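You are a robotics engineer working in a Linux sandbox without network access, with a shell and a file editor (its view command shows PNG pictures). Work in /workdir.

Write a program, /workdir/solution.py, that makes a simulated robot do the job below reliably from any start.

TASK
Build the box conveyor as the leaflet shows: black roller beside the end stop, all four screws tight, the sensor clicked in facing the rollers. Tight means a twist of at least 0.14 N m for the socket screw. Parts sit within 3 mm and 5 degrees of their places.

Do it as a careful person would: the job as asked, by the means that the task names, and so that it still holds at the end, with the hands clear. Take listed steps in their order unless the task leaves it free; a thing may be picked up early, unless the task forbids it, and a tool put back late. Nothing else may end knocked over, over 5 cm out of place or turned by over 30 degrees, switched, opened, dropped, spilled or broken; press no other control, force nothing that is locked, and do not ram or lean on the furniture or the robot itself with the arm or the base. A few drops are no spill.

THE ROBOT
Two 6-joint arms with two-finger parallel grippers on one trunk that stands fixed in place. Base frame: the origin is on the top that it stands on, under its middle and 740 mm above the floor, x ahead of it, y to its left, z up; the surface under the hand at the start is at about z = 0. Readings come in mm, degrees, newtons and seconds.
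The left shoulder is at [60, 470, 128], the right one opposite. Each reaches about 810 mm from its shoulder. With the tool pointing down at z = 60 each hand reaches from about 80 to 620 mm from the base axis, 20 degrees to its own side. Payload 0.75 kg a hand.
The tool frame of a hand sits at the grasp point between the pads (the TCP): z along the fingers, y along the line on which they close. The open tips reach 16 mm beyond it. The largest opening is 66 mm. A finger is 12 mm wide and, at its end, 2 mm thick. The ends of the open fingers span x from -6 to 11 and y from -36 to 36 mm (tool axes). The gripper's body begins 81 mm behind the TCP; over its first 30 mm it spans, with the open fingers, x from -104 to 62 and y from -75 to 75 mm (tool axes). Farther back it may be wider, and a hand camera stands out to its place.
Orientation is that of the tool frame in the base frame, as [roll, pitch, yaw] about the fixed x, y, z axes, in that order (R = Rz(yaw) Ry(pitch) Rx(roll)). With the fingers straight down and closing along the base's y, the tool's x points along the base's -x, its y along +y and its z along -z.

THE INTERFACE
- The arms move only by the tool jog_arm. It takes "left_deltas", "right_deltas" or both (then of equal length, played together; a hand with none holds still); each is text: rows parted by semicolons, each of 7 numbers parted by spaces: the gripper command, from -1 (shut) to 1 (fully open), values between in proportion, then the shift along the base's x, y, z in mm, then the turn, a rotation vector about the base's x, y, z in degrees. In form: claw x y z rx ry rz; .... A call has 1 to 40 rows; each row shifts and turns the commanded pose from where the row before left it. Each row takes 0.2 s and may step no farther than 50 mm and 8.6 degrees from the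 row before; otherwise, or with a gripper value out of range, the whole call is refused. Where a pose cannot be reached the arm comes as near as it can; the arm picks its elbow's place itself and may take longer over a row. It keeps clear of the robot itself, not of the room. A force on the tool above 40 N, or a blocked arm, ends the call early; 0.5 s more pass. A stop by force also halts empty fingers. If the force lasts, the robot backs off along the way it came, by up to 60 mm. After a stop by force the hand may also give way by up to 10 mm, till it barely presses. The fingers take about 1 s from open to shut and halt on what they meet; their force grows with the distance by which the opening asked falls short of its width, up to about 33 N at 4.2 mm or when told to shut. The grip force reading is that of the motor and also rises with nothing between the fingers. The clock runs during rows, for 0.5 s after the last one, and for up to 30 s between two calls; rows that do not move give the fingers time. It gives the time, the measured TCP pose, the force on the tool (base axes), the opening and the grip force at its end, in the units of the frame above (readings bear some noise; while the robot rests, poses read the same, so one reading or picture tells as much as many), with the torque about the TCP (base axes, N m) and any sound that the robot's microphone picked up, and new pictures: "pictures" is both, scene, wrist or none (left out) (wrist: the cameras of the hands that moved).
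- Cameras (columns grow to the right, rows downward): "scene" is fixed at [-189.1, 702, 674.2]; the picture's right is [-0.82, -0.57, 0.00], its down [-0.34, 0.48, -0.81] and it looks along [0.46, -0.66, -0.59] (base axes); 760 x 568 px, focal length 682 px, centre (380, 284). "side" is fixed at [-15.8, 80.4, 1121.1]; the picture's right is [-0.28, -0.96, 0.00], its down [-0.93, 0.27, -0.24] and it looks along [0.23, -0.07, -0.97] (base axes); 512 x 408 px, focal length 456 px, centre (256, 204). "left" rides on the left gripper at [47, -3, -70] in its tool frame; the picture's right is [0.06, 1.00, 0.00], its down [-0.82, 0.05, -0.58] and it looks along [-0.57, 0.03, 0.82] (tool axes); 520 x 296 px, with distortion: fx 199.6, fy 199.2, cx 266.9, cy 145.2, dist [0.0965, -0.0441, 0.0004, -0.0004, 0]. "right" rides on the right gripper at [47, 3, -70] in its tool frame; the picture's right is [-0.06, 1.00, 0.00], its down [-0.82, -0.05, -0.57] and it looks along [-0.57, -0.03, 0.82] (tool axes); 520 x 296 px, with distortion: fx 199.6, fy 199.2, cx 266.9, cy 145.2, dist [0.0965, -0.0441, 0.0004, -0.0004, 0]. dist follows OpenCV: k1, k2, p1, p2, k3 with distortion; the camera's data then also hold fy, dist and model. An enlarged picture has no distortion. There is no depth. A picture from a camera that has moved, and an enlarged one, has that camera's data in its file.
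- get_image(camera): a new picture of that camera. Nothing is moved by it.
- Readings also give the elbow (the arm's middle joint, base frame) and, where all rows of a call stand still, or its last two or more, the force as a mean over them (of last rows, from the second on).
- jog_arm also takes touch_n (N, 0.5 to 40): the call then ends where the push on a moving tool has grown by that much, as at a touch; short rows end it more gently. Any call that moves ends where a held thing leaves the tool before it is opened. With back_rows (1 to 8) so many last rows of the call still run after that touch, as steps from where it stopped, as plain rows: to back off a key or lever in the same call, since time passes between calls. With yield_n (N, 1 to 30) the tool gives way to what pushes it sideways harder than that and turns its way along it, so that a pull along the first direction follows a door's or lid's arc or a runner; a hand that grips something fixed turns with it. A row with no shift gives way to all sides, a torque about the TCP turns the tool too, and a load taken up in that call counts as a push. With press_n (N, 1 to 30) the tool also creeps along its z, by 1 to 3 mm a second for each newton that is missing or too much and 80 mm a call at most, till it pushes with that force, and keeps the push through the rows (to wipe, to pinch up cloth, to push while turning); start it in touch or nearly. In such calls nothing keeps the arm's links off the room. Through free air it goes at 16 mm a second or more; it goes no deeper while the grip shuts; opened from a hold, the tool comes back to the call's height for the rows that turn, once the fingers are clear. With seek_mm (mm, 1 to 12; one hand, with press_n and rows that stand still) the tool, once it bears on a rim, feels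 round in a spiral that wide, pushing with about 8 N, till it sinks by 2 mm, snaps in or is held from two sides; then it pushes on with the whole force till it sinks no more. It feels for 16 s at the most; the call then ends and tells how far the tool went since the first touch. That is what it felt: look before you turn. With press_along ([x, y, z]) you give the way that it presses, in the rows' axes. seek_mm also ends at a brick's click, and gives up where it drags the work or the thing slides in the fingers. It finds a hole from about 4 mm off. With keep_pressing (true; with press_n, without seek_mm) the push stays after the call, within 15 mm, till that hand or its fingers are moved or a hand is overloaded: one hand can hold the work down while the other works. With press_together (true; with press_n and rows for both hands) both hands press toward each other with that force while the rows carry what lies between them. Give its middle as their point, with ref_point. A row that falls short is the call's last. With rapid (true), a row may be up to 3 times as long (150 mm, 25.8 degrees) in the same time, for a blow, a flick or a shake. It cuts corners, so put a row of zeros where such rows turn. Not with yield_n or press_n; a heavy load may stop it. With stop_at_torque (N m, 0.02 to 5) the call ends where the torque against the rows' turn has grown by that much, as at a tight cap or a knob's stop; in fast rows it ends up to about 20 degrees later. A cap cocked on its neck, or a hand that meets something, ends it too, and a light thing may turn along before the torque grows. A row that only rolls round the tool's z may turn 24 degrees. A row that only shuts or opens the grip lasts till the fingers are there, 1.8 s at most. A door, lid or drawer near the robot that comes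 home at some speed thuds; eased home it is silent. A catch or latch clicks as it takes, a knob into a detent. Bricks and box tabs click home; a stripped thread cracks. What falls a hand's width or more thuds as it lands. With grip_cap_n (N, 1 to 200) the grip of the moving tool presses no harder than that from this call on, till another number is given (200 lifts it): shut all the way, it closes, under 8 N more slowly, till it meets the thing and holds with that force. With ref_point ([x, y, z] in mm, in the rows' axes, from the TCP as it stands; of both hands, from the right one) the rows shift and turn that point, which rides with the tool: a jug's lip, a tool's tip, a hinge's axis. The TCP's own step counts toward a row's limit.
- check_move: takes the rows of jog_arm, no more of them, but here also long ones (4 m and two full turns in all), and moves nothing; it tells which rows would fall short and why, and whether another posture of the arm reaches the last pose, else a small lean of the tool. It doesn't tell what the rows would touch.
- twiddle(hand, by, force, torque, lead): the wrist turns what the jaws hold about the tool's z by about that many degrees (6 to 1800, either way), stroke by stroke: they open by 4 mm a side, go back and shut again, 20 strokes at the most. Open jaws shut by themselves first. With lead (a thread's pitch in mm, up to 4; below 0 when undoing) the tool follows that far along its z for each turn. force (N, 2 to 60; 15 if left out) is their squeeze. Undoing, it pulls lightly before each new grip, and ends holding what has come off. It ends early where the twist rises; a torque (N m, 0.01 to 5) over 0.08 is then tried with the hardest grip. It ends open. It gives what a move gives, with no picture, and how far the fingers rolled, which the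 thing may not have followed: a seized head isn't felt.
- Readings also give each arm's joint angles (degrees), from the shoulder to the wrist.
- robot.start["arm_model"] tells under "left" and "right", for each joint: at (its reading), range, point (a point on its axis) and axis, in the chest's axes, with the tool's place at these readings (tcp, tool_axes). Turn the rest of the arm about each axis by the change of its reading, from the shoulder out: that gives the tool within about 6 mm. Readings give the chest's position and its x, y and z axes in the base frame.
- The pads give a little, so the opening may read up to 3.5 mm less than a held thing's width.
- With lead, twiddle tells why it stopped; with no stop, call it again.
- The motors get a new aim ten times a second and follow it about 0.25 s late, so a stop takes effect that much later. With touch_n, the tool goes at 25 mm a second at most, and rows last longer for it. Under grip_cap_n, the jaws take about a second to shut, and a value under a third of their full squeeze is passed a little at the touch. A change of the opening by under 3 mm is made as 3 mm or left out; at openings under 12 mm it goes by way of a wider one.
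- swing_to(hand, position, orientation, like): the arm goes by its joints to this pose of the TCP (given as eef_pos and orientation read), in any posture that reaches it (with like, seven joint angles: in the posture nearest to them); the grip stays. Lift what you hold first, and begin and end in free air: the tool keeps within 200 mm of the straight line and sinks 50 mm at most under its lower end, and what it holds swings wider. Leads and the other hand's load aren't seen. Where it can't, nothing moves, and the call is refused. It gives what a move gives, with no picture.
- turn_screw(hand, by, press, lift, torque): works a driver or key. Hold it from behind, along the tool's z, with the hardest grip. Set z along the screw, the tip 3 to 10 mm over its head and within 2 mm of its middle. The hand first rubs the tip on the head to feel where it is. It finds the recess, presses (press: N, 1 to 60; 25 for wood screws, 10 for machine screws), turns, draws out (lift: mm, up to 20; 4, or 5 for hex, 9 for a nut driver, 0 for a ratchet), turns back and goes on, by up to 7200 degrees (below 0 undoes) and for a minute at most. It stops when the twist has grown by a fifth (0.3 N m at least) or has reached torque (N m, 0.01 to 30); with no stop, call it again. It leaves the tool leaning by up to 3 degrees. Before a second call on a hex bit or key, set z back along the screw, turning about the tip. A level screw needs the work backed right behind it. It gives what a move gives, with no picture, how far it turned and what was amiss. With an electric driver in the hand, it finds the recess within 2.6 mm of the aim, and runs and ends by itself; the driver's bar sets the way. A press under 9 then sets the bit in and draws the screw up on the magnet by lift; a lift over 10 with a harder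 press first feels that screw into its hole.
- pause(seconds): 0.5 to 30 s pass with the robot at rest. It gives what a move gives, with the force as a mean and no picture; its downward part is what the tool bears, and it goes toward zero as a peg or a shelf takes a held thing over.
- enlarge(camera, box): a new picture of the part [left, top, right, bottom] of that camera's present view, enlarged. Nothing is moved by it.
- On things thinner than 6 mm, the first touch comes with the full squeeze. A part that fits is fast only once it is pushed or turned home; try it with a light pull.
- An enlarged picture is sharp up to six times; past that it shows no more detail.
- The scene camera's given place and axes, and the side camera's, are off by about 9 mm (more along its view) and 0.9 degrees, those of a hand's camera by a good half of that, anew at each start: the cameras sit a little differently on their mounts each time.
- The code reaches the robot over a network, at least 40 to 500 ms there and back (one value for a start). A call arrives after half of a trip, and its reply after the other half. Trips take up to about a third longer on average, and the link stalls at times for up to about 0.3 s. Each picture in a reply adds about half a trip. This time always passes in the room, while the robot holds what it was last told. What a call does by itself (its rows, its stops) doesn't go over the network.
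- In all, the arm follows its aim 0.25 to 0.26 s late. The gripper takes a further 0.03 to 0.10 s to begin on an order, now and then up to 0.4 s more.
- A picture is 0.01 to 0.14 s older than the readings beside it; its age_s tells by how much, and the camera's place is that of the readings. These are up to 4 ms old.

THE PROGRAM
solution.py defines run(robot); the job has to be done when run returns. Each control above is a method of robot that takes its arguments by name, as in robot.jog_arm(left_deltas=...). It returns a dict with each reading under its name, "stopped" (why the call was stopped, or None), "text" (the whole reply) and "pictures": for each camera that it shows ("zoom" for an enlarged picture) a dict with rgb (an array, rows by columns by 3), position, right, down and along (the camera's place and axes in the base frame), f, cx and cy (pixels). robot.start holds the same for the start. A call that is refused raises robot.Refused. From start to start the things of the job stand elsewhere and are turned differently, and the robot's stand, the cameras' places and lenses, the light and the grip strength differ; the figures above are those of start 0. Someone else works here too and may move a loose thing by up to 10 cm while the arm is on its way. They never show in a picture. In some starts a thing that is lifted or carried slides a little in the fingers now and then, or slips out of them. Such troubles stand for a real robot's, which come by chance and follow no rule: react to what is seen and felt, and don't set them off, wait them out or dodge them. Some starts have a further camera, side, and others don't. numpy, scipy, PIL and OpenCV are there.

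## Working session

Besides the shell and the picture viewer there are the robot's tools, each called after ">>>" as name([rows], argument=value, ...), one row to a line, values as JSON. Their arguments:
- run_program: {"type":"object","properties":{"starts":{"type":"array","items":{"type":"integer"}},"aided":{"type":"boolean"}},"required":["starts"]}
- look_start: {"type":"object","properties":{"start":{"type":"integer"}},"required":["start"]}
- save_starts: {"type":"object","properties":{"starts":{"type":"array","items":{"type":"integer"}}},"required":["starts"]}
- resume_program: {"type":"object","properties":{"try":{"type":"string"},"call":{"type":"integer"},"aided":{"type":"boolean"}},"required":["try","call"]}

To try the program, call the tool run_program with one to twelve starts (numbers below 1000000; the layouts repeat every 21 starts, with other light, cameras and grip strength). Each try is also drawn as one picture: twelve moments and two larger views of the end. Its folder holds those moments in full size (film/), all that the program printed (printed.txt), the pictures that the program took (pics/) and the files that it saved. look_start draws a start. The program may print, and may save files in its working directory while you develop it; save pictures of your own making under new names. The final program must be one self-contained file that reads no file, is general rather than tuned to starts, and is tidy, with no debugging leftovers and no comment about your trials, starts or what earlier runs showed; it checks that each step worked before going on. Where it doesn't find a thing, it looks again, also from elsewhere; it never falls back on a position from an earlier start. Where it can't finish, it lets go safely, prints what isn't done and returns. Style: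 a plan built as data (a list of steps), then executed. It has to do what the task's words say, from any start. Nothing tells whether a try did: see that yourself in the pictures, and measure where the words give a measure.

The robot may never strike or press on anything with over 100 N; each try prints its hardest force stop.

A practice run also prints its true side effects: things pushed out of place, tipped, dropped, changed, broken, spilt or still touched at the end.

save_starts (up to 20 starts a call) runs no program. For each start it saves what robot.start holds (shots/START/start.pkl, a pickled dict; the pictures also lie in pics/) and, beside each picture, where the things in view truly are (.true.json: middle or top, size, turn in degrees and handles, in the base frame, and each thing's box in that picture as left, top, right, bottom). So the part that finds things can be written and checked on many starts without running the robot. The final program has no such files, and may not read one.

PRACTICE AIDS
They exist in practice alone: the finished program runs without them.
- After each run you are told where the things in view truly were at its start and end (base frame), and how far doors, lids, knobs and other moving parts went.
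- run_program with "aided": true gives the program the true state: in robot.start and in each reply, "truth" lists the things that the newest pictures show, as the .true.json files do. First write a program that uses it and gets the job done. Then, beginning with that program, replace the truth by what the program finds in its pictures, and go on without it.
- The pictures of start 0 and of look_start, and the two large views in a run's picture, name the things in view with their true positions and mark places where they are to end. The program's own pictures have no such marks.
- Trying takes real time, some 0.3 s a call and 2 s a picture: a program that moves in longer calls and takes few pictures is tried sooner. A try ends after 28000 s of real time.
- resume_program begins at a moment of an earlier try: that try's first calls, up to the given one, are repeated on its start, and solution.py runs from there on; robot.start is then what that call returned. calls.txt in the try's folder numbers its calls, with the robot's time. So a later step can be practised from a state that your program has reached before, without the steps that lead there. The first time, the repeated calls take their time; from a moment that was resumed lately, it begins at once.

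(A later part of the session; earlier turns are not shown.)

```bash
cd /workdir && wc -l src/*.py && cat mk.sh && cat body.py && cat src/k_job.py
```

```text
   80 src/a_geom.py
  121 src/b_shape.py
  211 src/c_view.py
   72 src/d_links.py
   89 src/e_belief.py
  160 src/f_parts.py
   98 src/g_eye.py
  143 src/h_arm.py
  241 src/i_world.py
  180 src/j_plan.py
  366 src/k_job.py
 1761 total
#!/bin/bash
cd /workdir; (cat head.py; for f in src/*.py; do cat $f; echo; echo; done; cat rec.py ${1:-body.py}) > solution.py; python3 -m py_compile solution.py
import io, os
RESUME = None
STOP = 99
def _ids():
    return {k: v for k, v in globals().items() if isinstance(v, Kind) or (isinstance(v, type) and v.__module__ == Kind.__module__)}
def save_state(job, k, name):
    ids = {id(v): n for n, v in _ids().items()}; ids[id(job.robot)] = 'robot'
    class P(pickle.Pickler):
        def persistent_id(s, o): return ids.get(id(o))
    with open(name, 'wb') as f: P(f).dump((k, job))
def load_state(name, robot):
    ids = dict(_ids(), robot=robot)
    class U(pickle.Unpickler):
        def persistent_load(s, n): return ids[n]
    return U(open(name, 'rb')).load()
CUR = {}
def spy(cls, name, after):
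    f = getattr(cls, name)
    def g(self, *a, **k):
        r = f(self, *a, **k); after(self, r, *a, **k); return r
    setattr(cls, name, g)
def fmt(v, d=1): return ' '.join('%.*f' % (d, x) for x in v)
NAMES = {'black roller': 'brake roller', 'rail': 'guide rail', 'screw': 'socket screw', 'sensor': 'box sensor'}
def near(kind, T):
    c = [t['centre'] + [t['tilt']] for t in REC[0].truth if t['name'] == NAMES.get(kind.name, kind.name) and 'centre' in t]
    return min(c, key=lambda p: np.linalg.norm(p[:3] - T[:3, 3])) if c else None
def terr(kind, T):
    p = near(kind, T)
    return fmt(T[:3, 3] - p[:3]) if p else '-'
def where(arm):
    job, step = CUR['job'], CUR['step']
    if arm.part and step.kind is arm.part:
        S = job.world.frame.T @ step.seat; L = arm.load()
        if np.linalg.norm(L[:3, 3] - S[:3, 3]) < 70:
            e = apply(inv(job.world.frame.T), apply(L, arm.part.spine[[0, -1]])); h = apply(step.seat, arm.part.spine[[0, -1]])
            d = min((e - h, e[::-1] - h), key=np.linalg.norm)
            return 'seat ' + fmt(d.mean(0)) + ' ends ' + fmt((d[1] - d[0]) / 2)
    return 'tool ' + fmt(arm.tool[:3, 3])
def instrument():
    spy(Arm, 'follow', lambda a, r, J, *x, **k: note('   move', a.side[0], where(a), 'miss', fmt(a.reading[:3, 3] - a.links.chain(J[-1])[1][:3, 3]), 'F', fmt(r[a.side + '_ft_force'], 0), r.get('sound') or ''))
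    spy(Arm, 'open', lambda a, r, o: note('   open', a.side[0], o, 'gap %.1f' % a.gap))
    spy(Job, 'measure', lambda j, r, a, *f: note('  measure', r, where(a), 'hold', fmt(untwist(inv(a.hold.T))), 'err', terr(a.part, a.load()), CUR['hand'], *CUR['fits'][-1:]))
    spy(World, 'confirm', lambda w, r, v, t, *x: note('  confirm', r, t.kind.name, fmt(t.T[:3, 3]), 'err', terr(t.kind, t.T), 'fits', *CUR['fits'][-1:]))
    spy(Job, 'gauge', lambda j, r, a, k, *x: note('  gauge', k.name, float(r), 'truth', near(k, j.world.frame.T @ x[0]), 'fits', *CUR['fits'][-5:]))
    spy(World, 'search', lambda w, r, v, k, *x: k in PARTS and note('  search', k.name, len(v), [fmt(t.T[:3, 3], 0) for t in w.of(k)]))
    spy(Planner, 'first_move', lambda p, m, *x, **k: note(' plan', m.arm.side, m.thing.kind.name, fmt(m.thing.T[:3, 3]), 'cost %.0f' % m.cost, 'tilt %.0f' % np.degrees(np.arccos(-m.tool()[2, 2] * .99999)),
        'hold', fmt(untwist(inv(m.hold.T)), 0), 'open', m.hold.opening, 'spot', m.spot is not None and fmt(m.spot[:3, 3], 0)))
    f0 = refine; CUR['fits'] = []
    def refine2(kind, *a, **k):
        f = f0(kind, *a, **k); CUR['fits'] = CUR['fits'][-5:] + ['%s:%.2f/%d/%.1f' % (kind.name[:3], f.share, f.count, f.fill)]; return f
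    globals()['refine'] = refine2
    globals()['print'] = lambda *a: note('!!', *a)
def run(robot):
    robot = Rec(robot); REC.append(robot); instrument(); first = 0
    open('src.py', 'w').write(open(__file__).read())
    if RESUME:
        first, job = load_state(RESUME, robot)
        for a in job.arms: a.take(robot.start)
    else: job = Job(robot)
    CUR['job'] = job; out = []
    try:
        for k, step in enumerate(PLAN):
            if k < first: continue
            if k >= STOP: break
            CUR['step'] = step; note('STEP', k, step.name); t0 = robot.t
            if k: save_state(job, k, 'state%02d_%d.pkl' % (k, robot.n))
            ok = job.do(step); out.append('%d%s' % (robot.t - t0, '' if ok else 'FAIL'))
            if not ok: break
        else: k += 1
        save_state(job, k, 'state%02d_%d_end.pkl' % (k, robot.n))
    except Exception:
        note(traceback.format_exc()); out.append('EXC')
    import builtins; builtins.print(*out)
# ---------------------------------------------------------------- the job

# Places for looking, given for the left hand: x, y, z, yaw and pitch.
SURVEY = [(330, 130, 235, 0, 0), (370, 130, 215, 70, -10), (350, 130, 215, -80, 10), (200, 130, 215, -80, 0), (220, 130, 215, 0, 20),
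          (200, 150, 215, 80, 0), (300, 400, 215, 80, 0), (300, 400, 215, 0, 20), (300, 400, 215, -80, 0), (390, 400, 215, 0, 0)]
PARKING = (300, 410, 225, 0, 0)
FINGER_BOX = (150, 70, 400, 200)
IN_HAND_COVER = spread(3, 0.5, 2, 1.0, 4, 1.0)
SLIP_COVER = spread(4, 0.6, 4, 1.5, 9, 1.5)


def station(arm, x, y, z, yaw, pitch):
    return shift(x, arm.sign * y, z) @ down(arm.sign * yaw, pitch)


class Job:
    def __init__(self, robot):
        self.robot, belief = robot, Belief()
        self.arms = [Arm(robot, side, belief) for side in ("left", "right")]
        self.world = World(belief, self.arms)
        self.planner = Planner(self.world, self.arms)
        self.last_seen, self.lost = np.array([300.0, 0.0, 0.0]), False

    # ---- moving and looking

    def travel(self, arm, goal):
        for other in self.arms:
            if other is not arm:
                self.park(other)
        arm.follow(self.planner.route(arm, goal))

    def park(self, arm):
        goal = station(arm, *PARKING)
        if np.linalg.norm(gap_to(arm.tool, goal)[:3]) > 40:
            arm.follow(self.planner.route(arm, goal))

    def pictures(self, arm, *focus):
        """A wide view, and a close one of each set of points."""
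        views = [arm.eye.view(arm.picture(), arm.gap)]
        for points in focus:
            pixels = np.clip(views[0].project(points), 0, views[0].size)
            half = np.maximum(np.ptp(pixels, axis=0) / 2 + 14, (52, 36))
            middle = np.clip((pixels.min(0) + pixels.max(0)) / 2 + (5, -2), half, views[0].size - half)
            if half[0] < 170 and half[1] < 140:
                views.append(arm.eye.view(arm.picture(np.r_[middle - half, middle + half]), arm.gap))
        return views

    def survey(self):
        """Calibrates both hands on the frame and finds all things."""
        world, views = self.world, []
        for arm in self.arms:
            arm.open(WIDEST)
            pictures = []
            for place in SURVEY:
                self.travel(arm, station(arm, *place))
                pictures += [arm.picture()] if pictures else [arm.picture(FINGER_BOX), arm.picture()]
            arm.eye.tune(pictures[:5], arm.gap)
            own = [arm.eye.view(picture, arm.gap) for picture in pictures[1:]]
            if not any(world.find_frame([own[k] for k in order]) for order in ((2, 0, 4), (4, 3, 0), (3, 2, 1))):
                raise Trouble("the frame is not in sight")
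            for k in (4, 3, 0, 1, 5, 7, 8, 9, 6):
                world.observe([own[k]], world.frame)
            views += own
        world.find_room([view.eye.correct(view) for view in views])
        world.find_all(views)
        for kind in PARTS:
            if world.missing(kind):
                self.hunt(kind)

    def hunt(self, kind):
        """Looks for missing parts from other places, first from near where something was last seen."""
        world, views, self.lost = self.world, [], False
        for arm in sorted(self.arms, key=lambda a: -a.sign * self.last_seen[1]):
            arm.open(WIDEST)
            goals = [moved(station(arm, *place), self.planner.chance.uniform(-1, 1, 6) * (20, 20, 0, 0, 0, 8)) for place in SURVEY]
            for goal in sorted(goals, key=lambda T: np.linalg.norm(T[:2, 3] - self.last_seen[:2])):
                self.travel(arm, goal)
                views += self.pictures(arm)
                world.tie(views[-1])
                if len(views) > 1:
                    world.search(views, kind, 0.77 if len(views) < 6 else 0.72)
                if not world.missing(kind):
                    return
        world.search(views, kind, 0.64)

    def lose(self, thing):
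        self.last_seen, self.lost = thing.T[:3, 3], True
        self.world.refuted.append(self.last_seen)
        self.world.remove(thing)
        raise Trouble(f"the {thing.kind.name} is not where it was")

    def look_at(self, arm, thing):
        """Pictures of a thing from where the hand is; they also renew the frame's pose if they show it."""
        views, frame = self.pictures(arm, np.vstack([corners for _, corners in thing.solids()])), self.world.frame
        if sighted(views[0], apply(raised(frame.T, WALL_TOP), frame.kind.spine), []).mean() > 0.3:
            self.world.observe(views[:1], frame)
        return views

    def sight(self, arm, thing, seat=None):
        """Measures a loose thing from close by; tells whether it turns out to be in this seat."""
        views = self.look_at(arm, thing)
        if seat is not None and self.world.is_home(views, thing, seat):
            self.world.build_in(thing, seat)
            return True
        if not self.world.confirm(views, thing):
            self.lose(thing)
        return False

    def check_grip(self, arm):
        """Notices when the part has left the fingers."""
        if arm.part and not -5.5 < arm.gap - arm.hold.width < 4:
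            name, self.last_seen, self.lost, arm.part = arm.part.name, arm.tool[:3, 3], True, None
            raise Trouble(f"the {name} is not in the fingers")

    def measure(self, arm, *focus):
        """Measures how the part sits in the fingers, allowing for a slip, and where the frame is."""
        self.check_grip(arm)
        kind, to_part, taken = arm.part, adjoint(arm.hold.T @ shift(z=12)), arm.tool @ inv(arm.taken)
        views = self.pictures(arm, *focus)
        fit = refine(kind, views, taken, to_part @ IN_HAND_COVER @ to_part.T, [], arm.load())
        if fit.share < (0.6 if kind in ROLLERS else 0.72):
            slips = [taken @ twist(to_part @ (x, 0, z, 0, pitch, 0)) for x, z, pitch in product((0, -8, 8), (0, 5), (0, -15, 15))]
            slipped = max((refine(kind, views, T, to_part @ SLIP_COVER @ to_part.T, []) for T in slips), key=lambda f: f.score)
            if slipped.good and slipped.score > fit.score + 0.08 * fit.count:
                fit, arm.taken = slipped, inv(slipped.T) @ arm.tool
        CUR['hand'] = '%.2f/%d' % (fit.share, fit.count)
        if fit.good:
            arm.hold = Hold(inv(fit.T) @ arm.tool, arm.hold.width, arm.hold.opening, 0.0)
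        return self.world.observe(views, self.world.frame, blockers=kind.shape.placed(arm.load())).good and fit.good

    # ---- picking and laying down

    def pick(self, move, seat=None):
        """Takes a thing up, unless it has moved or turns out to be in this seat; tells whether it is."""
        arm, thing = move.arm, move.thing
        planned = move.tool()
        arm.open(move.hold.opening)
        self.travel(arm, planned @ shift(z=-BACK_OFF))
        for distance in (BACK_OFF / 2, 8):
            if self.sight(arm, thing, seat):
                return True
            change = gap_to(planned, move.tool())
            if np.linalg.norm(change[:3]) > 7 or np.linalg.norm(change[3:]) > 9:
                return False
            arm.slide(move.tool() @ shift(z=-distance))
        arm.settle(move.tool() @ shift(z=-8), 1.2, 2)
        arm.slide(move.tool())
        arm.settle(move.tool(), 1.2, 1)
        thing.misses += 1
        arm.open(0)
        if not -5.5 < arm.gap - move.hold.width < 4:
            arm.open(move.hold.opening)
            arm.slide(arm.tool @ shift(z=-BACK_OFF))
            raise Trouble(f"the fingers missed the {thing.kind.name}")
        slip = untwist(inv(move.tool()) @ arm.tool) * (1, 0, 1, 0, 1, 0)
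        arm.part, arm.hold = thing.kind, Hold(move.hold.T @ twist(slip), move.hold.width, move.hold.opening, 0.0)
        arm.taken, arm.spot, arm.misses = arm.hold.T, move.spot, 0
        self.world.remove(thing)
        arm.slide(raised(arm.tool, BACK_OFF), pace=10)
        self.check_grip(arm)
        return False

    def let_go(self, arm, seat=None):
        """Opens the fingers, backs off and looks at the part; tells whether it is in this seat."""
        thing = self.world.add(arm.part, arm.load())
        arm.part = None
        arm.open(arm.hold.opening)
        arm.slide(arm.tool @ shift(z=-BACK_OFF / 2))
        arm.slide(arm.tool @ shift(z=-BACK_OFF / 2))
        return self.sight(arm, thing, seat)

    def landing(self, arm, T):
        """How the held part is best turned to come down at T, or None if it cannot."""
        costs, turns = rate(arm, arm.part, [arm.hold], T, self.world.solids())
        return turns[0] if np.isfinite(costs[0]) else None

    def lay_down(self, arm, goal):
        """Lays the part on a free spot of the table from which it can be taken to the goal."""
        kind, solids = arm.part, self.world.solids()
        self.measure(arm, apply(arm.load(), kind.spine))
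        if arm.spot is None or self.landing(arm, arm.spot) is None:
            finals = self.planner.finals(kind, goal, solids)
            arm.spot = self.planner.relay(arm, kind, [arm.hold], np.zeros(1), finals, solids)[2]
        if arm.spot is None:
            raise Trouble(f"there is no free spot for the {kind.name}")
        spot = arm.spot @ self.landing(arm, arm.spot)
        spot = raised(spot, -kind.lowest(spot))
        self.travel(arm, raised(spot, BACK_OFF) @ arm.hold.T)
        self.measure(arm, apply(arm.load(), kind.spine))
        arm.slide(raised(spot, 8) @ arm.hold.T)
        arm.slide(raised(spot, -3) @ arm.hold.T, pace=4, free=False)
        self.let_go(arm)

    # ---- fitting parts

    def insert(self, arm, step, turned):
        """Brings the held part into its seat; tells whether it is there when the hand has let go."""
        kind, world = arm.part, self.world

        def aim(height, x=0.0, y=0.0):
            return raised(world.frame.T @ shift(x, y) @ step.seat, height) @ turned @ arm.hold.T

        def height():
            return (arm.load()[:3, 3] - (world.frame.T @ step.seat)[:3, 3])[2]

        def measure():
            return self.measure(arm, *[apply(world.frame.T @ step.seat, ends) for ends in kind.ends])

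        arm.misses += 1
        self.travel(arm, aim(kind.above + 22))
        measure()
        arm.slide(aim(kind.above + 4))
        measure()
        arm.settle(aim(kind.above + 3), 0.8, 2)
        arm.slide(aim(kind.entry + 2), pace=6, free=False)
        probe, inside = kind.entry - 7, kind.entry - 4
        arm.slide(aim(probe), pace=4, free=False)
        for radius in (2.0, 3.5):
            if height() > inside:
                circle = [aim(probe, radius * np.cos(a), radius * np.sin(a)) for a in np.radians(np.arange(0, 406, 45))]
                arm.follow([arm.joints_for(T) for T in circle + [aim(probe)]], free=False)
        if height() < inside:
            arm.slide(aim(-4), pace=4, free=False)
            measure()
            if height() < kind.play:
                return self.let_go(arm, step.seat)
        arm.slide(aim(kind.above + 10))
        return False

    def seat(self, step):
        """One move towards seating a part; tells whether it is seated."""
        kind, world = step.kind, self.world
        goal, arm = world.frame.T @ step.seat, next((arm for arm in self.arms if arm.part), None)
        if arm:
            turned = self.landing(arm, goal) if arm.spot is None and arm.misses < 4 else None
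            return self.lay_down(arm, goal) if turned is None else self.insert(arm, step, turned)
        if world.missing(kind) and (self.lost or not world.of(kind)):
            self.hunt(kind)
        if not world.of(kind):
            raise Trouble(f"no {kind.name} is in sight")
        astray = [thing for thing in world.of(kind) if np.linalg.norm(thing.T[:3, 3] - goal[:3, 3]) < 30]
        return self.pick(self.planner.first_move(astray or world.of(kind), goal), step.seat if astray else None)

    def reach_down(self, place, opening, sweep=(0,)):
        """Brings the handier arm upright over a place on the frame; gives it, and its pose with the fingers' ends there."""
        options = []
        for arm, yaw in product(self.arms, range(-180, 180, 15)):
            T = shift(*place) @ down(yaw) @ shift(z=-16)
            tools = np.array([self.world.frame.T @ raised(T, dz) @ turn(z=roll) for dz in (0, 30) for roll in sweep])
            room = room_for(arm, tools, opening, self.world.room).min()
            options.append((strain(arm, tools).mean() + 30 / max(room, 0.1) + (yaw % 90 > 0), arm, T))
        _, arm, T = min(options, key=lambda option: option[0])
        arm.open(opening)
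        self.travel(arm, raised(self.world.frame.T @ T, 30))
        return arm, T

    def gauge(self, arm, kind, seat, slack):
        """How high a part that has been set in stands over its seat."""
        frame, centre = self.world.frame, seat @ shift(z=slack / 2)
        views = self.pictures(arm, np.vstack([c for _, c in kind.shape.placed(frame.T @ centre)]))
        self.world.observe(views, frame)
        cover, blockers = spread(0.7, 0.7, slack / 2, 2, 2, 0.01), self.world.blockers()
        fits = [refine(kind, views, frame.T @ centre, cover, blockers, frame.T @ seat @ shift(z=z)) for z in np.linspace(0, slack, 4)]
        fit = max(fits, key=lambda f: f.score)
        if not fit.good:
            raise Trouble(f"the {kind.name} cannot be made out in its place")
        return (inv(frame.T @ seat) @ fit.T)[2, 3]

    def tighten(self, step):
        """Turns a screw in with the fingers; tells whether it has taken the full twist with its head down."""
        frame = self.world.frame
        arm, T = self.reach_down(apply(step.seat, 6 * Z), 28, (-50, 0, 50))
        out = self.gauge(arm, SCREW, step.seat, 8)
        arm.slide(raised(frame.T @ T, out + 14))
        out = self.gauge(arm, SCREW, step.seat, 8)
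        arm.settle(raised(frame.T @ T, out + 12), 0.6, 2)
        arm.slide(raised(frame.T @ T, out + 2), pace=5)
        arm.settle(raised(frame.T @ T, out + 2), 0.6, 2)
        for _ in range(4):
            reply = arm.take(self.robot.twiddle(hand=arm.side, by=900, force=15, torque=0.22, lead=1.25))
            note(reply["text"])
            if reply["stopped"]:
                break
        arm.drive.restart(arm.q)
        arm.open(28)
        arm.slide(raised(arm.tool, 22))
        return self.gauge(arm, SCREW, step.seat, 8) < 100

    def press(self, step):
        """Pushes a part home with the shut fingers."""
        frame = self.world.frame
        height = step.kind.shape.solids[0][1][:, 2].max()
        arm, T = self.reach_down(apply(step.seat, height * Z), 30)
        out = self.gauge(arm, step.kind, step.seat, 12)
        arm.open(0)
        arm.slide(raised(frame.T @ T, out + 2), pace=6)
        for force in (10, 20, 30):
            reply = arm.jog(np.zeros((10, 6)), press_n=force)
            note(reply["text"])
        arm.drive.restart(arm.q)
        arm.slide(raised(frame.T @ T, 25))
        arm.open(30)
        return self.gauge(arm, step.kind, step.seat, 12) < 100

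    def clear_frame(self, step):
        """One move towards taking out what lies in the frame; tells whether it is empty."""
        frame, arm = self.world.frame.T, next((arm for arm in self.arms if arm.part), None)
        goals = {each.kind: frame @ each.seat for each in PLAN if each.kind}
        if arm:
            return self.lay_down(arm, goals[arm.part])
        for thing in self.world.things:
            points = apply(inv(frame) @ thing.T, thing.kind.spine)
            if thing.kind in goals and ((np.abs(points[:, 0] - 10) < 180) & (np.abs(points[:, 1]) < 70)).any():
                return self.pick(self.planner.first_move([thing], goals[thing.kind], aside=True))
        return True

    def find_things(self, step):
        self.survey()
        return True

    def rest(self, step):
        for arm in self.arms:
            self.park(arm)
        return True

    def recover(self):
        """After trouble: finds out what the hands still hold, and gets them clear."""
        for arm in self.arms:
            if arm.part:
                arm.open(0)
                if not -5.5 < arm.gap - arm.hold.width < 4:
                    self.last_seen, self.lost, arm.part = arm.tool[:3, 3], True, None
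                    arm.open(arm.hold.opening)
            if arm.tool[2, 3] < 110:
                arm.slide(arm.links.drawn_in(raised(arm.tool, 30), 0))

    def do(self, step):
        for _ in range(20):
            try:
                if step.action(self, step):
                    return True
            except (Trouble, self.robot.Refused) as trouble:
                print(f"{step.name}: {trouble}")
                self.recover()
        return False


class Step:
    def __init__(self, name, action, kind=None, seat=None):
        self.name, self.action, self.kind, self.seat = name, action, kind, seat


HOLES = [shift(x, y) for y in (RAIL_LINE, -RAIL_LINE) for x in (SCREW_AT, -SCREW_AT)]
PLAN = [
    Step("find the parts", Job.find_things),
    Step("clear the frame", Job.clear_frame),
    *[Step(f"seat steel roller {k + 1}", Job.seat, STEEL_ROLLER, shift(x, 0, 40) @ turn(z=90)) for k, x in enumerate(SLOTS[-2::-1])],
    Step("seat the black roller", Job.seat, BLACK_ROLLER, shift(SLOTS[-1], 0, 40) @ turn(z=90)),
    *[Step(f"seat rail {k + 1}", Job.seat, RAIL, shift(0, y, WALL_TOP + 7)) for k, y in enumerate((RAIL_LINE, -RAIL_LINE))],
    *[step for k, hole in enumerate(HOLES) for step in (Step(f"set screw {k + 1}", Job.seat, SCREW, raised(hole, WALL_TOP + 13.5)),
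                                                        Step(f"tighten screw {k + 1}", Job.tighten, SCREW, raised(hole, WALL_TOP + 8)))],
    Step("seat the end stop", Job.seat, END_STOP, shift(END_WALL, 0, END_WALL_TOP + 16) @ turn(z=90)),
    Step("set the sensor", Job.seat, SENSOR, shift(*SOCKET, 64)),
    Step("click the sensor in", Job.press, SENSOR, shift(*SOCKET, 64)),
    Step("take the hands away", Job.rest),
]
```

```bash
cd /workdir && cat src/h_arm.py src/i_world.py
```

```text
# ---------------------------------------------------------------- moving an arm

NO_MOVE = np.array([0.03, 0.04, 0.06, 0.1, 0.1, 0.12])
WIDEST = 66.0


class Trouble(Exception):
    """A move or a check went wrong; the step is to be tried anew."""


class Drive:
    """Keeps track of the commanded pose, and learns by how much a command must lead each joint against friction and sag."""

    FRICTION, UNDER_LOAD, SAG = (0.16, 0.35, 0.3, 0.15, 0.27, 0.2), (0, 0.87, 0.3, 0, 0, 0), (0, -1.45, -0.6, 0, -0.8, 0)
    NEARBY = 0.17

    def __init__(self, links, q):
        self.links, self.x = links, np.r_[self.FRICTION, self.UNDER_LOAD, self.SAG, np.zeros(6)]
        self.cover = spread(*np.repeat((0.06, 0.08, 0.2, self.NEARBY, 0), 6))
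        self.restart(q)

    def restart(self, q):
        """The robot has set the commanded pose by itself, somewhere near these joint angles."""
        self.aim = self.links.chain(q + self.lead(q, np.zeros(6)))[1]
        self.cover[24:] = self.cover[:, 24:] = 0
        self.cover[24:, 24:] = spread(4, 4, 8, 0.8, 0.8, 0.4)

    def terms(self, q, signs):
        levers = self.links.levers(*self.links.chain(q))[1]
        return np.hstack([np.diag(signs), np.diag(signs * np.abs(levers)), np.diag(levers), np.eye(6)])

    def lead(self, q, signs):
        return self.terms(q, signs) @ self.x

    def travel(self, degrees):
        keep = np.r_[np.ones(18), np.full(6, 0.93 * np.exp(-degrees / 40)), np.ones(6)]
        self.x *= keep[:24]
        self.cover = self.cover * np.outer(keep, keep) + np.diag(1 - keep ** 2) * self.NEARBY ** 2

    def learn(self, q, signs):
        """Takes in where the joints have come to rest after moving freely in these directions."""
        frames, tool = self.links.chain(q)
        axes = self.links.levers(frames, tool)[0]
        J = np.vstack([np.cross(axes, tool[:3, 3] - frames[:, :3, 3]).T * RAD, tool[:3, :3].T @ axes.T])
        H = np.c_[self.terms(q, signs), -np.linalg.pinv(J, 1e-3)][signs != 0]
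        miss = (self.links.joints(self.aim) - q - self.lead(q, signs))[signs != 0]
        gain = self.cover @ H.T @ np.linalg.inv(H @ self.cover @ H.T + np.diag(0.08 ** 2 + (miss / 4) ** 2))
        step, self.cover = gain @ miss, self.cover - gain @ H @ self.cover
        self.x, self.aim = self.x + step[:24], shift(*step[24:27]) @ self.aim @ turn(*step[27:])


class Arm:
    """One arm. Goals are true poses of the tool."""

    def __init__(self, robot, side, belief):
        self.robot, self.side, self.sign = robot, side, 1 if side == "left" else -1
        self.links = Links(robot.start["arm_model"][side], np.array(robot.start["chest position"]))
        self.calibration = Calibration(self.links, belief)
        self.take(robot.start)
        self.eye = Eye(self.calibration, inv(self.reading) @ camera_pose(robot.start["pictures"][side]))
        self.drive, self.opening = Drive(self.links, self.q), WIDEST
        self.part = self.hold = self.taken = self.spot = None
        self.misses = 0

    def take(self, reply):
        axes = Rotation.from_euler("xyz", reply[self.side + "_orientation"], degrees=True).as_matrix()
        self.reading = pose(reply[self.side + "_eef_pos"], axes)
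        self.q, self.gap = self.links.joints(self.reading), reply[self.side + "_finger_gap"]
        return reply

    @property
    def tool(self):
        return self.calibration.true(self.reading)

    def joints_for(self, goal):
        return self.links.joints(self.calibration.reading_for(goal))

    def picture(self, box=(0, 0, 520, 296)):
        return self.robot.enlarge(camera=self.side, box=[int(v) for v in box])["pictures"]["zoom"]

    def jog(self, steps, **options):
        claw = 2 * self.opening / WIDEST - 1
        rows = ";".join(" ".join(f"{v:.4f}" for v in (claw, *step)) for step in steps)
        return self.take(self.robot.jog_arm(**{self.side + "_deltas": rows}, pictures="none", **options))

    def command(self, path, pace, **options):
        """Plays commanded joint angles, cut into rows of at most pace mm."""
        rows = [self.links.joints(self.drive.aim)]
        for q in path:
            way = gap_to(*self.links.tools(np.array([rows[-1], q])))
            turning = max(np.linalg.norm(way[3:]), np.abs(q - rows[-1]).max())
            rows += list(np.linspace(rows[-1], q, 1 + int(np.ceil(max(np.linalg.norm(way[:3]) / pace, turning / 6.5, 1))))[1:])
        poses = [self.drive.aim] + list(self.links.tools(np.array(rows[1:])))
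        for first in range(0, len(poses) - 1, 40):
            reply = self.jog([gap_to(a, b) for a, b in zip(poses[first:], poses[first + 1:first + 41])], **options)
            self.drive.aim = poses[:first + 41][-1]
            if reply["stopped"]:
                self.drive.restart(self.q)
                raise Trouble(f"the {self.side} arm was stopped: {reply['stopped']}")
        return reply

    def follow(self, joints, pace=28.0, free=True, **options):
        """Moves the joints through waypoints; a tool that is not free pushes by what it falls short."""
        drive, before, path = self.drive, self.q, []
        drive.travel(np.abs(joints[-1] - before).max())
        lead = self.links.joints(drive.aim) - before
        for q in joints:
            signs = np.sign(q - before) * (np.abs(q - before) > NO_MOVE)
            q = np.where(signs != 0, q, before)
            low, high = drive.lead(q, -np.ones(6)), drive.lead(q, np.ones(6))
            new = np.where(signs > 0, high, np.where(signs < 0, low, np.clip(lead, low, high)))
            if np.abs(new - lead).max() > 0.5:
                path.append(before + lead + 0.8 * (new - lead))
            path.append(q + new)
            before, lead = q, new
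        reply = self.command(path, pace, **options)
        if free and signs.any():
            drive.learn(self.q, signs)
        return reply

    def slide(self, goal, pace=14.0, **options):
        """Moves the tool in a straight line."""
        start = self.tool
        way = gap_to(start, goal)
        count = int(np.linalg.norm(way[:3]) / pace) + 1
        return self.follow([self.joints_for(moved(start, way * k / count)) for k in range(1, count + 1)], **options)

    def settle(self, goal, tolerance=0.6, tries=5):
        """Corrects the tool's pose till it is near enough, and tells how far off it stays."""
        for left in range(tries, -1, -1):
            miss = gap_to(self.tool, goal)
            off = max(np.linalg.norm(miss[:3]), np.linalg.norm(miss[3:]))
            if off < tolerance or not left:
                return off
            self.slide(goal)

    def open(self, opening):
        self.opening = float(np.clip(opening, 0, WIDEST))
        self.jog(np.zeros((1, 6)))

    def load(self):
        """The pose of the part in the hand."""
        return self.tool @ inv(self.hold.T)
# ---------------------------------------------------------------- the things on the table

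SEATED_COVER = spread(0.7, 0.7, 0.7, 0.5, 0.5, 0.5)


def sighted(view, points, blockers):
    """Which of the points a view shows."""
    ahead = (points - view.T[:3, 3]) @ view.T[:3, 2] > 20
    return ahead & view.shows(view.project(points), 1) & ~hidden(view.T[:3, 3], points, blockers)


def refine(kind, views, guess, cover, blockers, start=None):
    """Fits a kind of thing by all its edges, from a start or else from the guess and from where its colour is."""
    distance, sway = np.linalg.norm(guess[:3, 3] - views[0].T[:3, 3]), np.sqrt(cover[0, 0])
    blur = (np.sqrt(np.trace(cover[:3, :3])) + np.sqrt(np.trace(cover[3:, 3:])) * RAD * kind.length / 3) * views[0].f / distance
    blur = min(blur, kind.radius * views[0].f / distance)

    def best(starts):
        fits = [Fit(kind.shape, views, guess, cover, blockers, "plain", (2.5, 1.5, 1.0), T) for T in starts]
        return max(fits, key=lambda f: f.score - 0.5 * f.surprise)

    starts = [guess if start is None else start]
    if start is None and blur > 2:
        starts.append(Fit(kind.shape, views, guess, cover, blockers, kind.layer, [w for w in (20, 12, 7, 4, 2.5) if w < 1.5 * blur]).T)
    fit = best(starts)
    if kind in ROLLERS:
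        fit = best([fit.T @ shift(x) for x in (0, 4, -4, 8, -8, 12, -12) if abs(x) < 2 * sway])
    fit.fill = 1.0
    if kind.layer not in ("plain", "wood"):
        points = apply(fit.T, kind.spine)
        values = np.hstack([v.sample(kind.layer, v.project(points)[None])[0][sighted(v, points, blockers)] for v in views])
        fit.fill = values.mean() if len(values) else 0.0
    fit.good = fit.share > (0.47 if kind in ROLLERS else 0.6) and fit.support > 12 and fit.fill > 0.4
    return fit


def cradled(rest, place, T):
    """The pose in the notches of a rest at that place for a roller near T, or None if it does not lie there."""
    there = inv(place) @ T
    if abs(there[0, 3]) < rest.length / 2 - 8 and abs(there[1, 3]) < 20 and abs(there[1, 0]) > 0.98:
        return shift(*apply(place, there[0, 3] * X)[:2], 22) @ turn(z=heading(T[:3, 0]))
    return None


class Thing:
    size = 6

    def __init__(self, kind, T):
        self.kind, self.T, self.sighted, self.misses = kind, T, T, 0

    def adjust(self, step):
        self.T = self.T @ twist(step)

    def solids(self):
        return self.kind.bulk.placed(self.T)


class World:
    """Where the frame and the things are; every sighting also improves the calibration of the arm."""

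    def __init__(self, belief, arms):
        self.belief, self.things, self.seated, self.refuted = belief, [], [], []
        self.frame = self.top = self.bare = None
        posts = Shape().cylinder(56, 0, 45, 12).cylinder(42, 0, 110, 12).cylinder(24, 0, 1000, 12)
        for arm in arms:
            base = shift(*arm.links.shoulder[:2])
            posts.cylinder(112, 0, 16, 12, T=base).cylinder(80, 0, 62, 12, T=base).cylinder(58, 0, 170, 12, T=base)
        self.room = posts.solids

    def solids(self, but=()):
        return self.room + [s for thing in self.things if thing not in but for s in thing.solids()]

    def blockers(self, but=()):
        """The solids that may hide something."""
        return self.room + [s for thing in self.things if thing not in but for s in thing.kind.shape.placed(thing.T)]

    def add(self, kind, T):
        self.things.append(Thing(kind, T))
        self.put(self.things[-1], T)
        return self.things[-1]

    def put(self, thing, T):
        """Starts anew on a thing's pose; its height follows from what bears it, where that is plain."""
        kind, cover = thing.kind, thing.kind.cover
        if kind in ROLLERS:
            T = T @ turn(x=-np.degrees(np.arctan2(T[2, 1], T[2, 2])))
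        if kind in PARTS:
            borne = self.borne(thing, T)
            if borne is None:
                T = raised(T, max(-kind.lowest(T), 0))
            else:
                T, axes = borne, adjoint(pose(axes=borne[:3, :3].T))
                cover = axes @ spread(5, 5, 0.5, 0.7, 0.7, 6) @ axes.T
        thing.T = T
        self.belief.add(thing, cover)

    def borne(self, thing, T):
        """The pose near T of a part that lies flat on the table, or of a roller in the notches of its rest."""
        kind, flat = thing.kind, thing.kind.flat(T)
        points = apply(flat, kind.spine)
        for rest in self.of(*ROLLER_RESTS) if kind in ROLLERS else ():
            if cradled(rest.kind, rest.T, T) is not None:
                return cradled(rest.kind, rest.T, T)
        under = np.vstack([points * (1, 1, 0) + z * Z for z in (2, 5)])
        near = np.abs(points - apply(T, kind.spine)).max() < (11 if kind in ROLLERS else 5.5)
        return flat if near and clearances(under[None], 0.0, self.solids([thing])).min() > 2 else None

    def remove(self, thing):
        self.belief.drop(thing)
        self.things.remove(thing)

    def observe(self, views, thing, start=None, blockers=()):
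        """Fits a thing in views that were taken at one pose; a good fit is taken in."""
        view, calibration = views[0], views[0].eye.calibration
        calibration.travel(view.reading)
        for each in views:
            each.eye.correct(each)
        H = np.zeros((6, len(self.belief.cover)))
        H[:, self.belief.slots(thing)] = np.eye(6)
        H[:, self.belief.slots(calibration)] = -adjoint(inv(thing.T) @ view.tool) @ calibration.model(view.reading)[1]
        cover = 2 * H @ self.belief.cover @ H.T
        fit = refine(thing.kind, views, thing.T, cover, self.blockers([thing]) + list(blockers), start)
        if fit.good:
            self.belief.learn(H, fit.information, (fit.information + np.linalg.inv(cover)) @ untwist(inv(thing.T) @ fit.T))
            for each in views:
                each.eye.correct(each)
        return fit

    def find_frame(self, views):
        """Finds the frame in the first views of a hand that is not yet calibrated."""
        outline = Kind("outline", Shape().box((-178, 200), (-82, 82), (0, 1)), "grey", [], np.ones(6))
        T = Chart(views, "grey", WALL_TOP, 4, box=(60, 560, -450, 450)).matches(outline, np.eye(4), -1, 1)[0][1]
        sway, chance = np.array([18, 10, 10, 2.5, 2.5, 2]), np.random.default_rng(0)
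        starts = [T @ turn(z=180 * k) @ twist(chance.normal(size=6) * sway * (k > 1)) for k in range(24)]
        frame = frame_kind()
        fits = [Fit(frame.shape, views, start, spread(*1.5 * sway), widths=(12, 7, 4, 2.5)) for start in starts]
        T = max(fits, key=lambda f: f.support - 0.6 * f.count).T
        fit = Fit(frame.shape, views[:1], T, spread(9, 9, 9, 2, 2, 2), widths=(7, 4, 2.5, 1.5))
        if fit.share < 0.65 or fit.support < 80:
            return False
        self.frame = self.frame or self.add(frame, shift(*T[:2, 3]) @ turn(z=heading(T[:3, 0])))
        return self.observe(views[:1], self.frame, fit.T).good

    def find_room(self, views):
        """Finds the table top, the wall along its right edge, and the leaflet: the largest pale patch behind the frame."""
        self.bare = Chart(views, "table", 0, 4)
        top = self.bare.largest_patch()
        self.top = cv2.convexHull(top[top[:, 0] < 610, :2].astype(np.float32))[:, 0]
        edge = max(top[np.abs(top[:, 0] - x) < 60, 1].min() for x in (320, 440))
        self.room += Shape().box((-400, 900), (edge - 100, edge), (0, 1000)).solids
        x = self.frame.T[0, 3]
        patch = Chart(views, "grey", 0, 4, self.solids(), (x + 100, x + 360, -350, 350)).largest_patch()
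        foot = patch[patch[:, 0] < patch[:, 0].min() + 60]
        T = shift(foot[:, 0].min() + 5, (foot[:, 1].min() + foot[:, 1].max()) / 2) @ turn(z=-90)
        self.room += LEAFLET.bulk.placed(Fit(LEAFLET.shape, views, T, LEAFLET.cover, self.solids(), widths=(12, 7, 4, 2)).T)

    def of(self, *kinds):
        return [thing for thing in self.things if thing.kind in kinds]

    def missing(self, kind):
        return kind.count - len(self.of(kind)) - sum(seated is kind for seated, _ in self.seated)

    def leads(self, views, kind):
        """Where the colours suggest a thing of this kind."""
        for rest in kind.rests:
            level = 0.7 * kind.bulk.placed(rest)[0][1][:, 2].max() + 1
            if kind in ROLLER_RESTS:
                chart = Chart(views, kind.layer, level + 6, 4, self.room + self.frame.solids())
                chart.values = closed(chart.values, 5)
                chart.confine(self.top, [s for thing in self.things if thing.kind.layer == "wood" for s in thing.solids()])
            else:
                chart = Chart(views, kind.layer, level, 2 if kind.length < 60 else 4, self.solids())
            yield from chart.confine(self.top, self.room).matches(kind, rest, 0.2, self.missing(kind) + (12 if kind is SCREW else 3))

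    def search(self, views, kind, least=0.66):
        """Adds the things of a kind that the views show and that are not known yet."""
        fits, solids = [], self.solids()
        for match, T in self.leads(views, kind) if self.missing(kind) else ():
            near = sorted(views, key=lambda v: np.linalg.norm(v.T[:3, 3] - T[:3, 3]))
            near = [v for v in near if sighted(v, apply(raised(T, 30 * (kind.layer == "wood")), kind.spine), solids).mean() > 0.2][:5]
            for guess in kind.lookalikes(T) if near else ():
                fit = refine(kind, near, guess, kind.cover, solids)
                refuted = sum(np.linalg.norm(place - fit.T[:3, 3]) < 12 for place in self.refuted)
                if fit.good and kind.lowest(fit.T) > -8 and fit.share > min(least + 0.05 * max(refuted - 1, 0), 0.8) - 0.4 * max(match - 0.5, 0):
                    load = sum(kind in ROLLER_RESTS and cradled(kind, fit.T, roller.T) is not None for roller in self.of(*ROLLERS))
                    fits.append(((fit.share - 0.45) ** 2 * fit.fill * (match + 0.3) * (1 + 2 * load), fit.T))
        for _, T in sorted(fits, key=lambda f: -f[0]):
            others = [s for thing in self.things if kind.layer != "wood" or thing.kind.layer == "wood" for s in thing.solids()]
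            taken = (clearances(apply(T, kind.spine)[:, None], 0.0, others).min(1, initial=20) < -1).mean() > 0.6
            if self.missing(kind) and not taken:
                self.add(kind, T)

    def find_all(self, views):
        """Finds the large things, improves the calibration on them, and then finds all things anew."""
        for kind in LARGE:
            self.search(views, kind)
        for view in views:
            self.tie(view)
        for thing in self.of(*LARGE):
            self.remove(thing)
        for kind in LARGE + LARGE + (SCREW,):
            self.search([view.eye.correct(view) for view in views], kind)
        for thing in self.of(*PARTS):
            self.put(thing, thing.sighted)

    def tie(self, view):
        """Observes every large thing with clear edges that a view shows well."""
        for thing in self.things:
            points = apply(raised(thing.T, 10), thing.kind.spine)
            if np.linalg.norm(thing.T[:3, 3] - view.T[:3, 3]) < 400 and thing.kind not in (SCREW, STEEL_ROLLER):
                if sighted(view, points, [] if thing is self.frame else self.solids([thing])).mean() > 0.3:
                    self.observe([view], thing)

    def confirm(self, views, thing):
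        """Fits a loose thing anew, allowing for a small move and for a mistaken turn; tells whether it is still there."""
        kind, level = thing.kind, adjoint(pose(axes=thing.T[:3, :3].T))
        self.belief.fade(thing, np.ones(6), level @ spread(2, 2, 0.2, 0.2, 0.2, 2) @ level.T)
        fits = [refine(kind, views, T, kind.cover, self.blockers([thing])) for T in kind.lookalikes(thing.T)]
        best = max(fits, key=lambda f: f.score + 0.03 * f.count * (f is fits[0]))
        if best.good and (best is not fits[0] or np.linalg.norm(best.T[:3, 3] - thing.T[:3, 3]) > 8):
            self.put(thing, best.T)
        return best.good and self.observe(views, thing, best.T).good

    def is_home(self, views, thing, seat):
        """Whether a part fits the pictures in its seat at least as well as when it is caught on the way in."""
        kind, T, blockers = thing.kind, self.frame.T @ seat, self.blockers([thing])
        home = refine(kind, views, T, SEATED_COVER, blockers)
        caught = [raised(T, kind.entry)]
        if kind.length > 60:
            caught += [raised(T, kind.entry / 2) @ turn(y=k * kind.entry / kind.length / RAD) for k in (1, -1)]
        rivals = [refine(kind, views, start, 2 * SEATED_COVER, blockers, start).score for start in caught]
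        note('   home', '%.2f %d' % (home.share, home.count), fmt(untwist(inv(T) @ home.T)), 'score %.0f' % home.score, fmt(rivals, 0))
        return home.good and home.score > max(rivals) - 0.02 * home.count

    def build_in(self, thing, seat):
        """From now on a part counts as a piece of the frame."""
        self.remove(thing)
        self.seated.append((thing.kind, seat))
        self.frame.kind.bulk.join(thing.kind.bulk, seat)
        if thing.kind.length > 60:
            self.frame.kind.shape.join(thing.kind.shape, seat, thing.kind not in ROLLERS)
```

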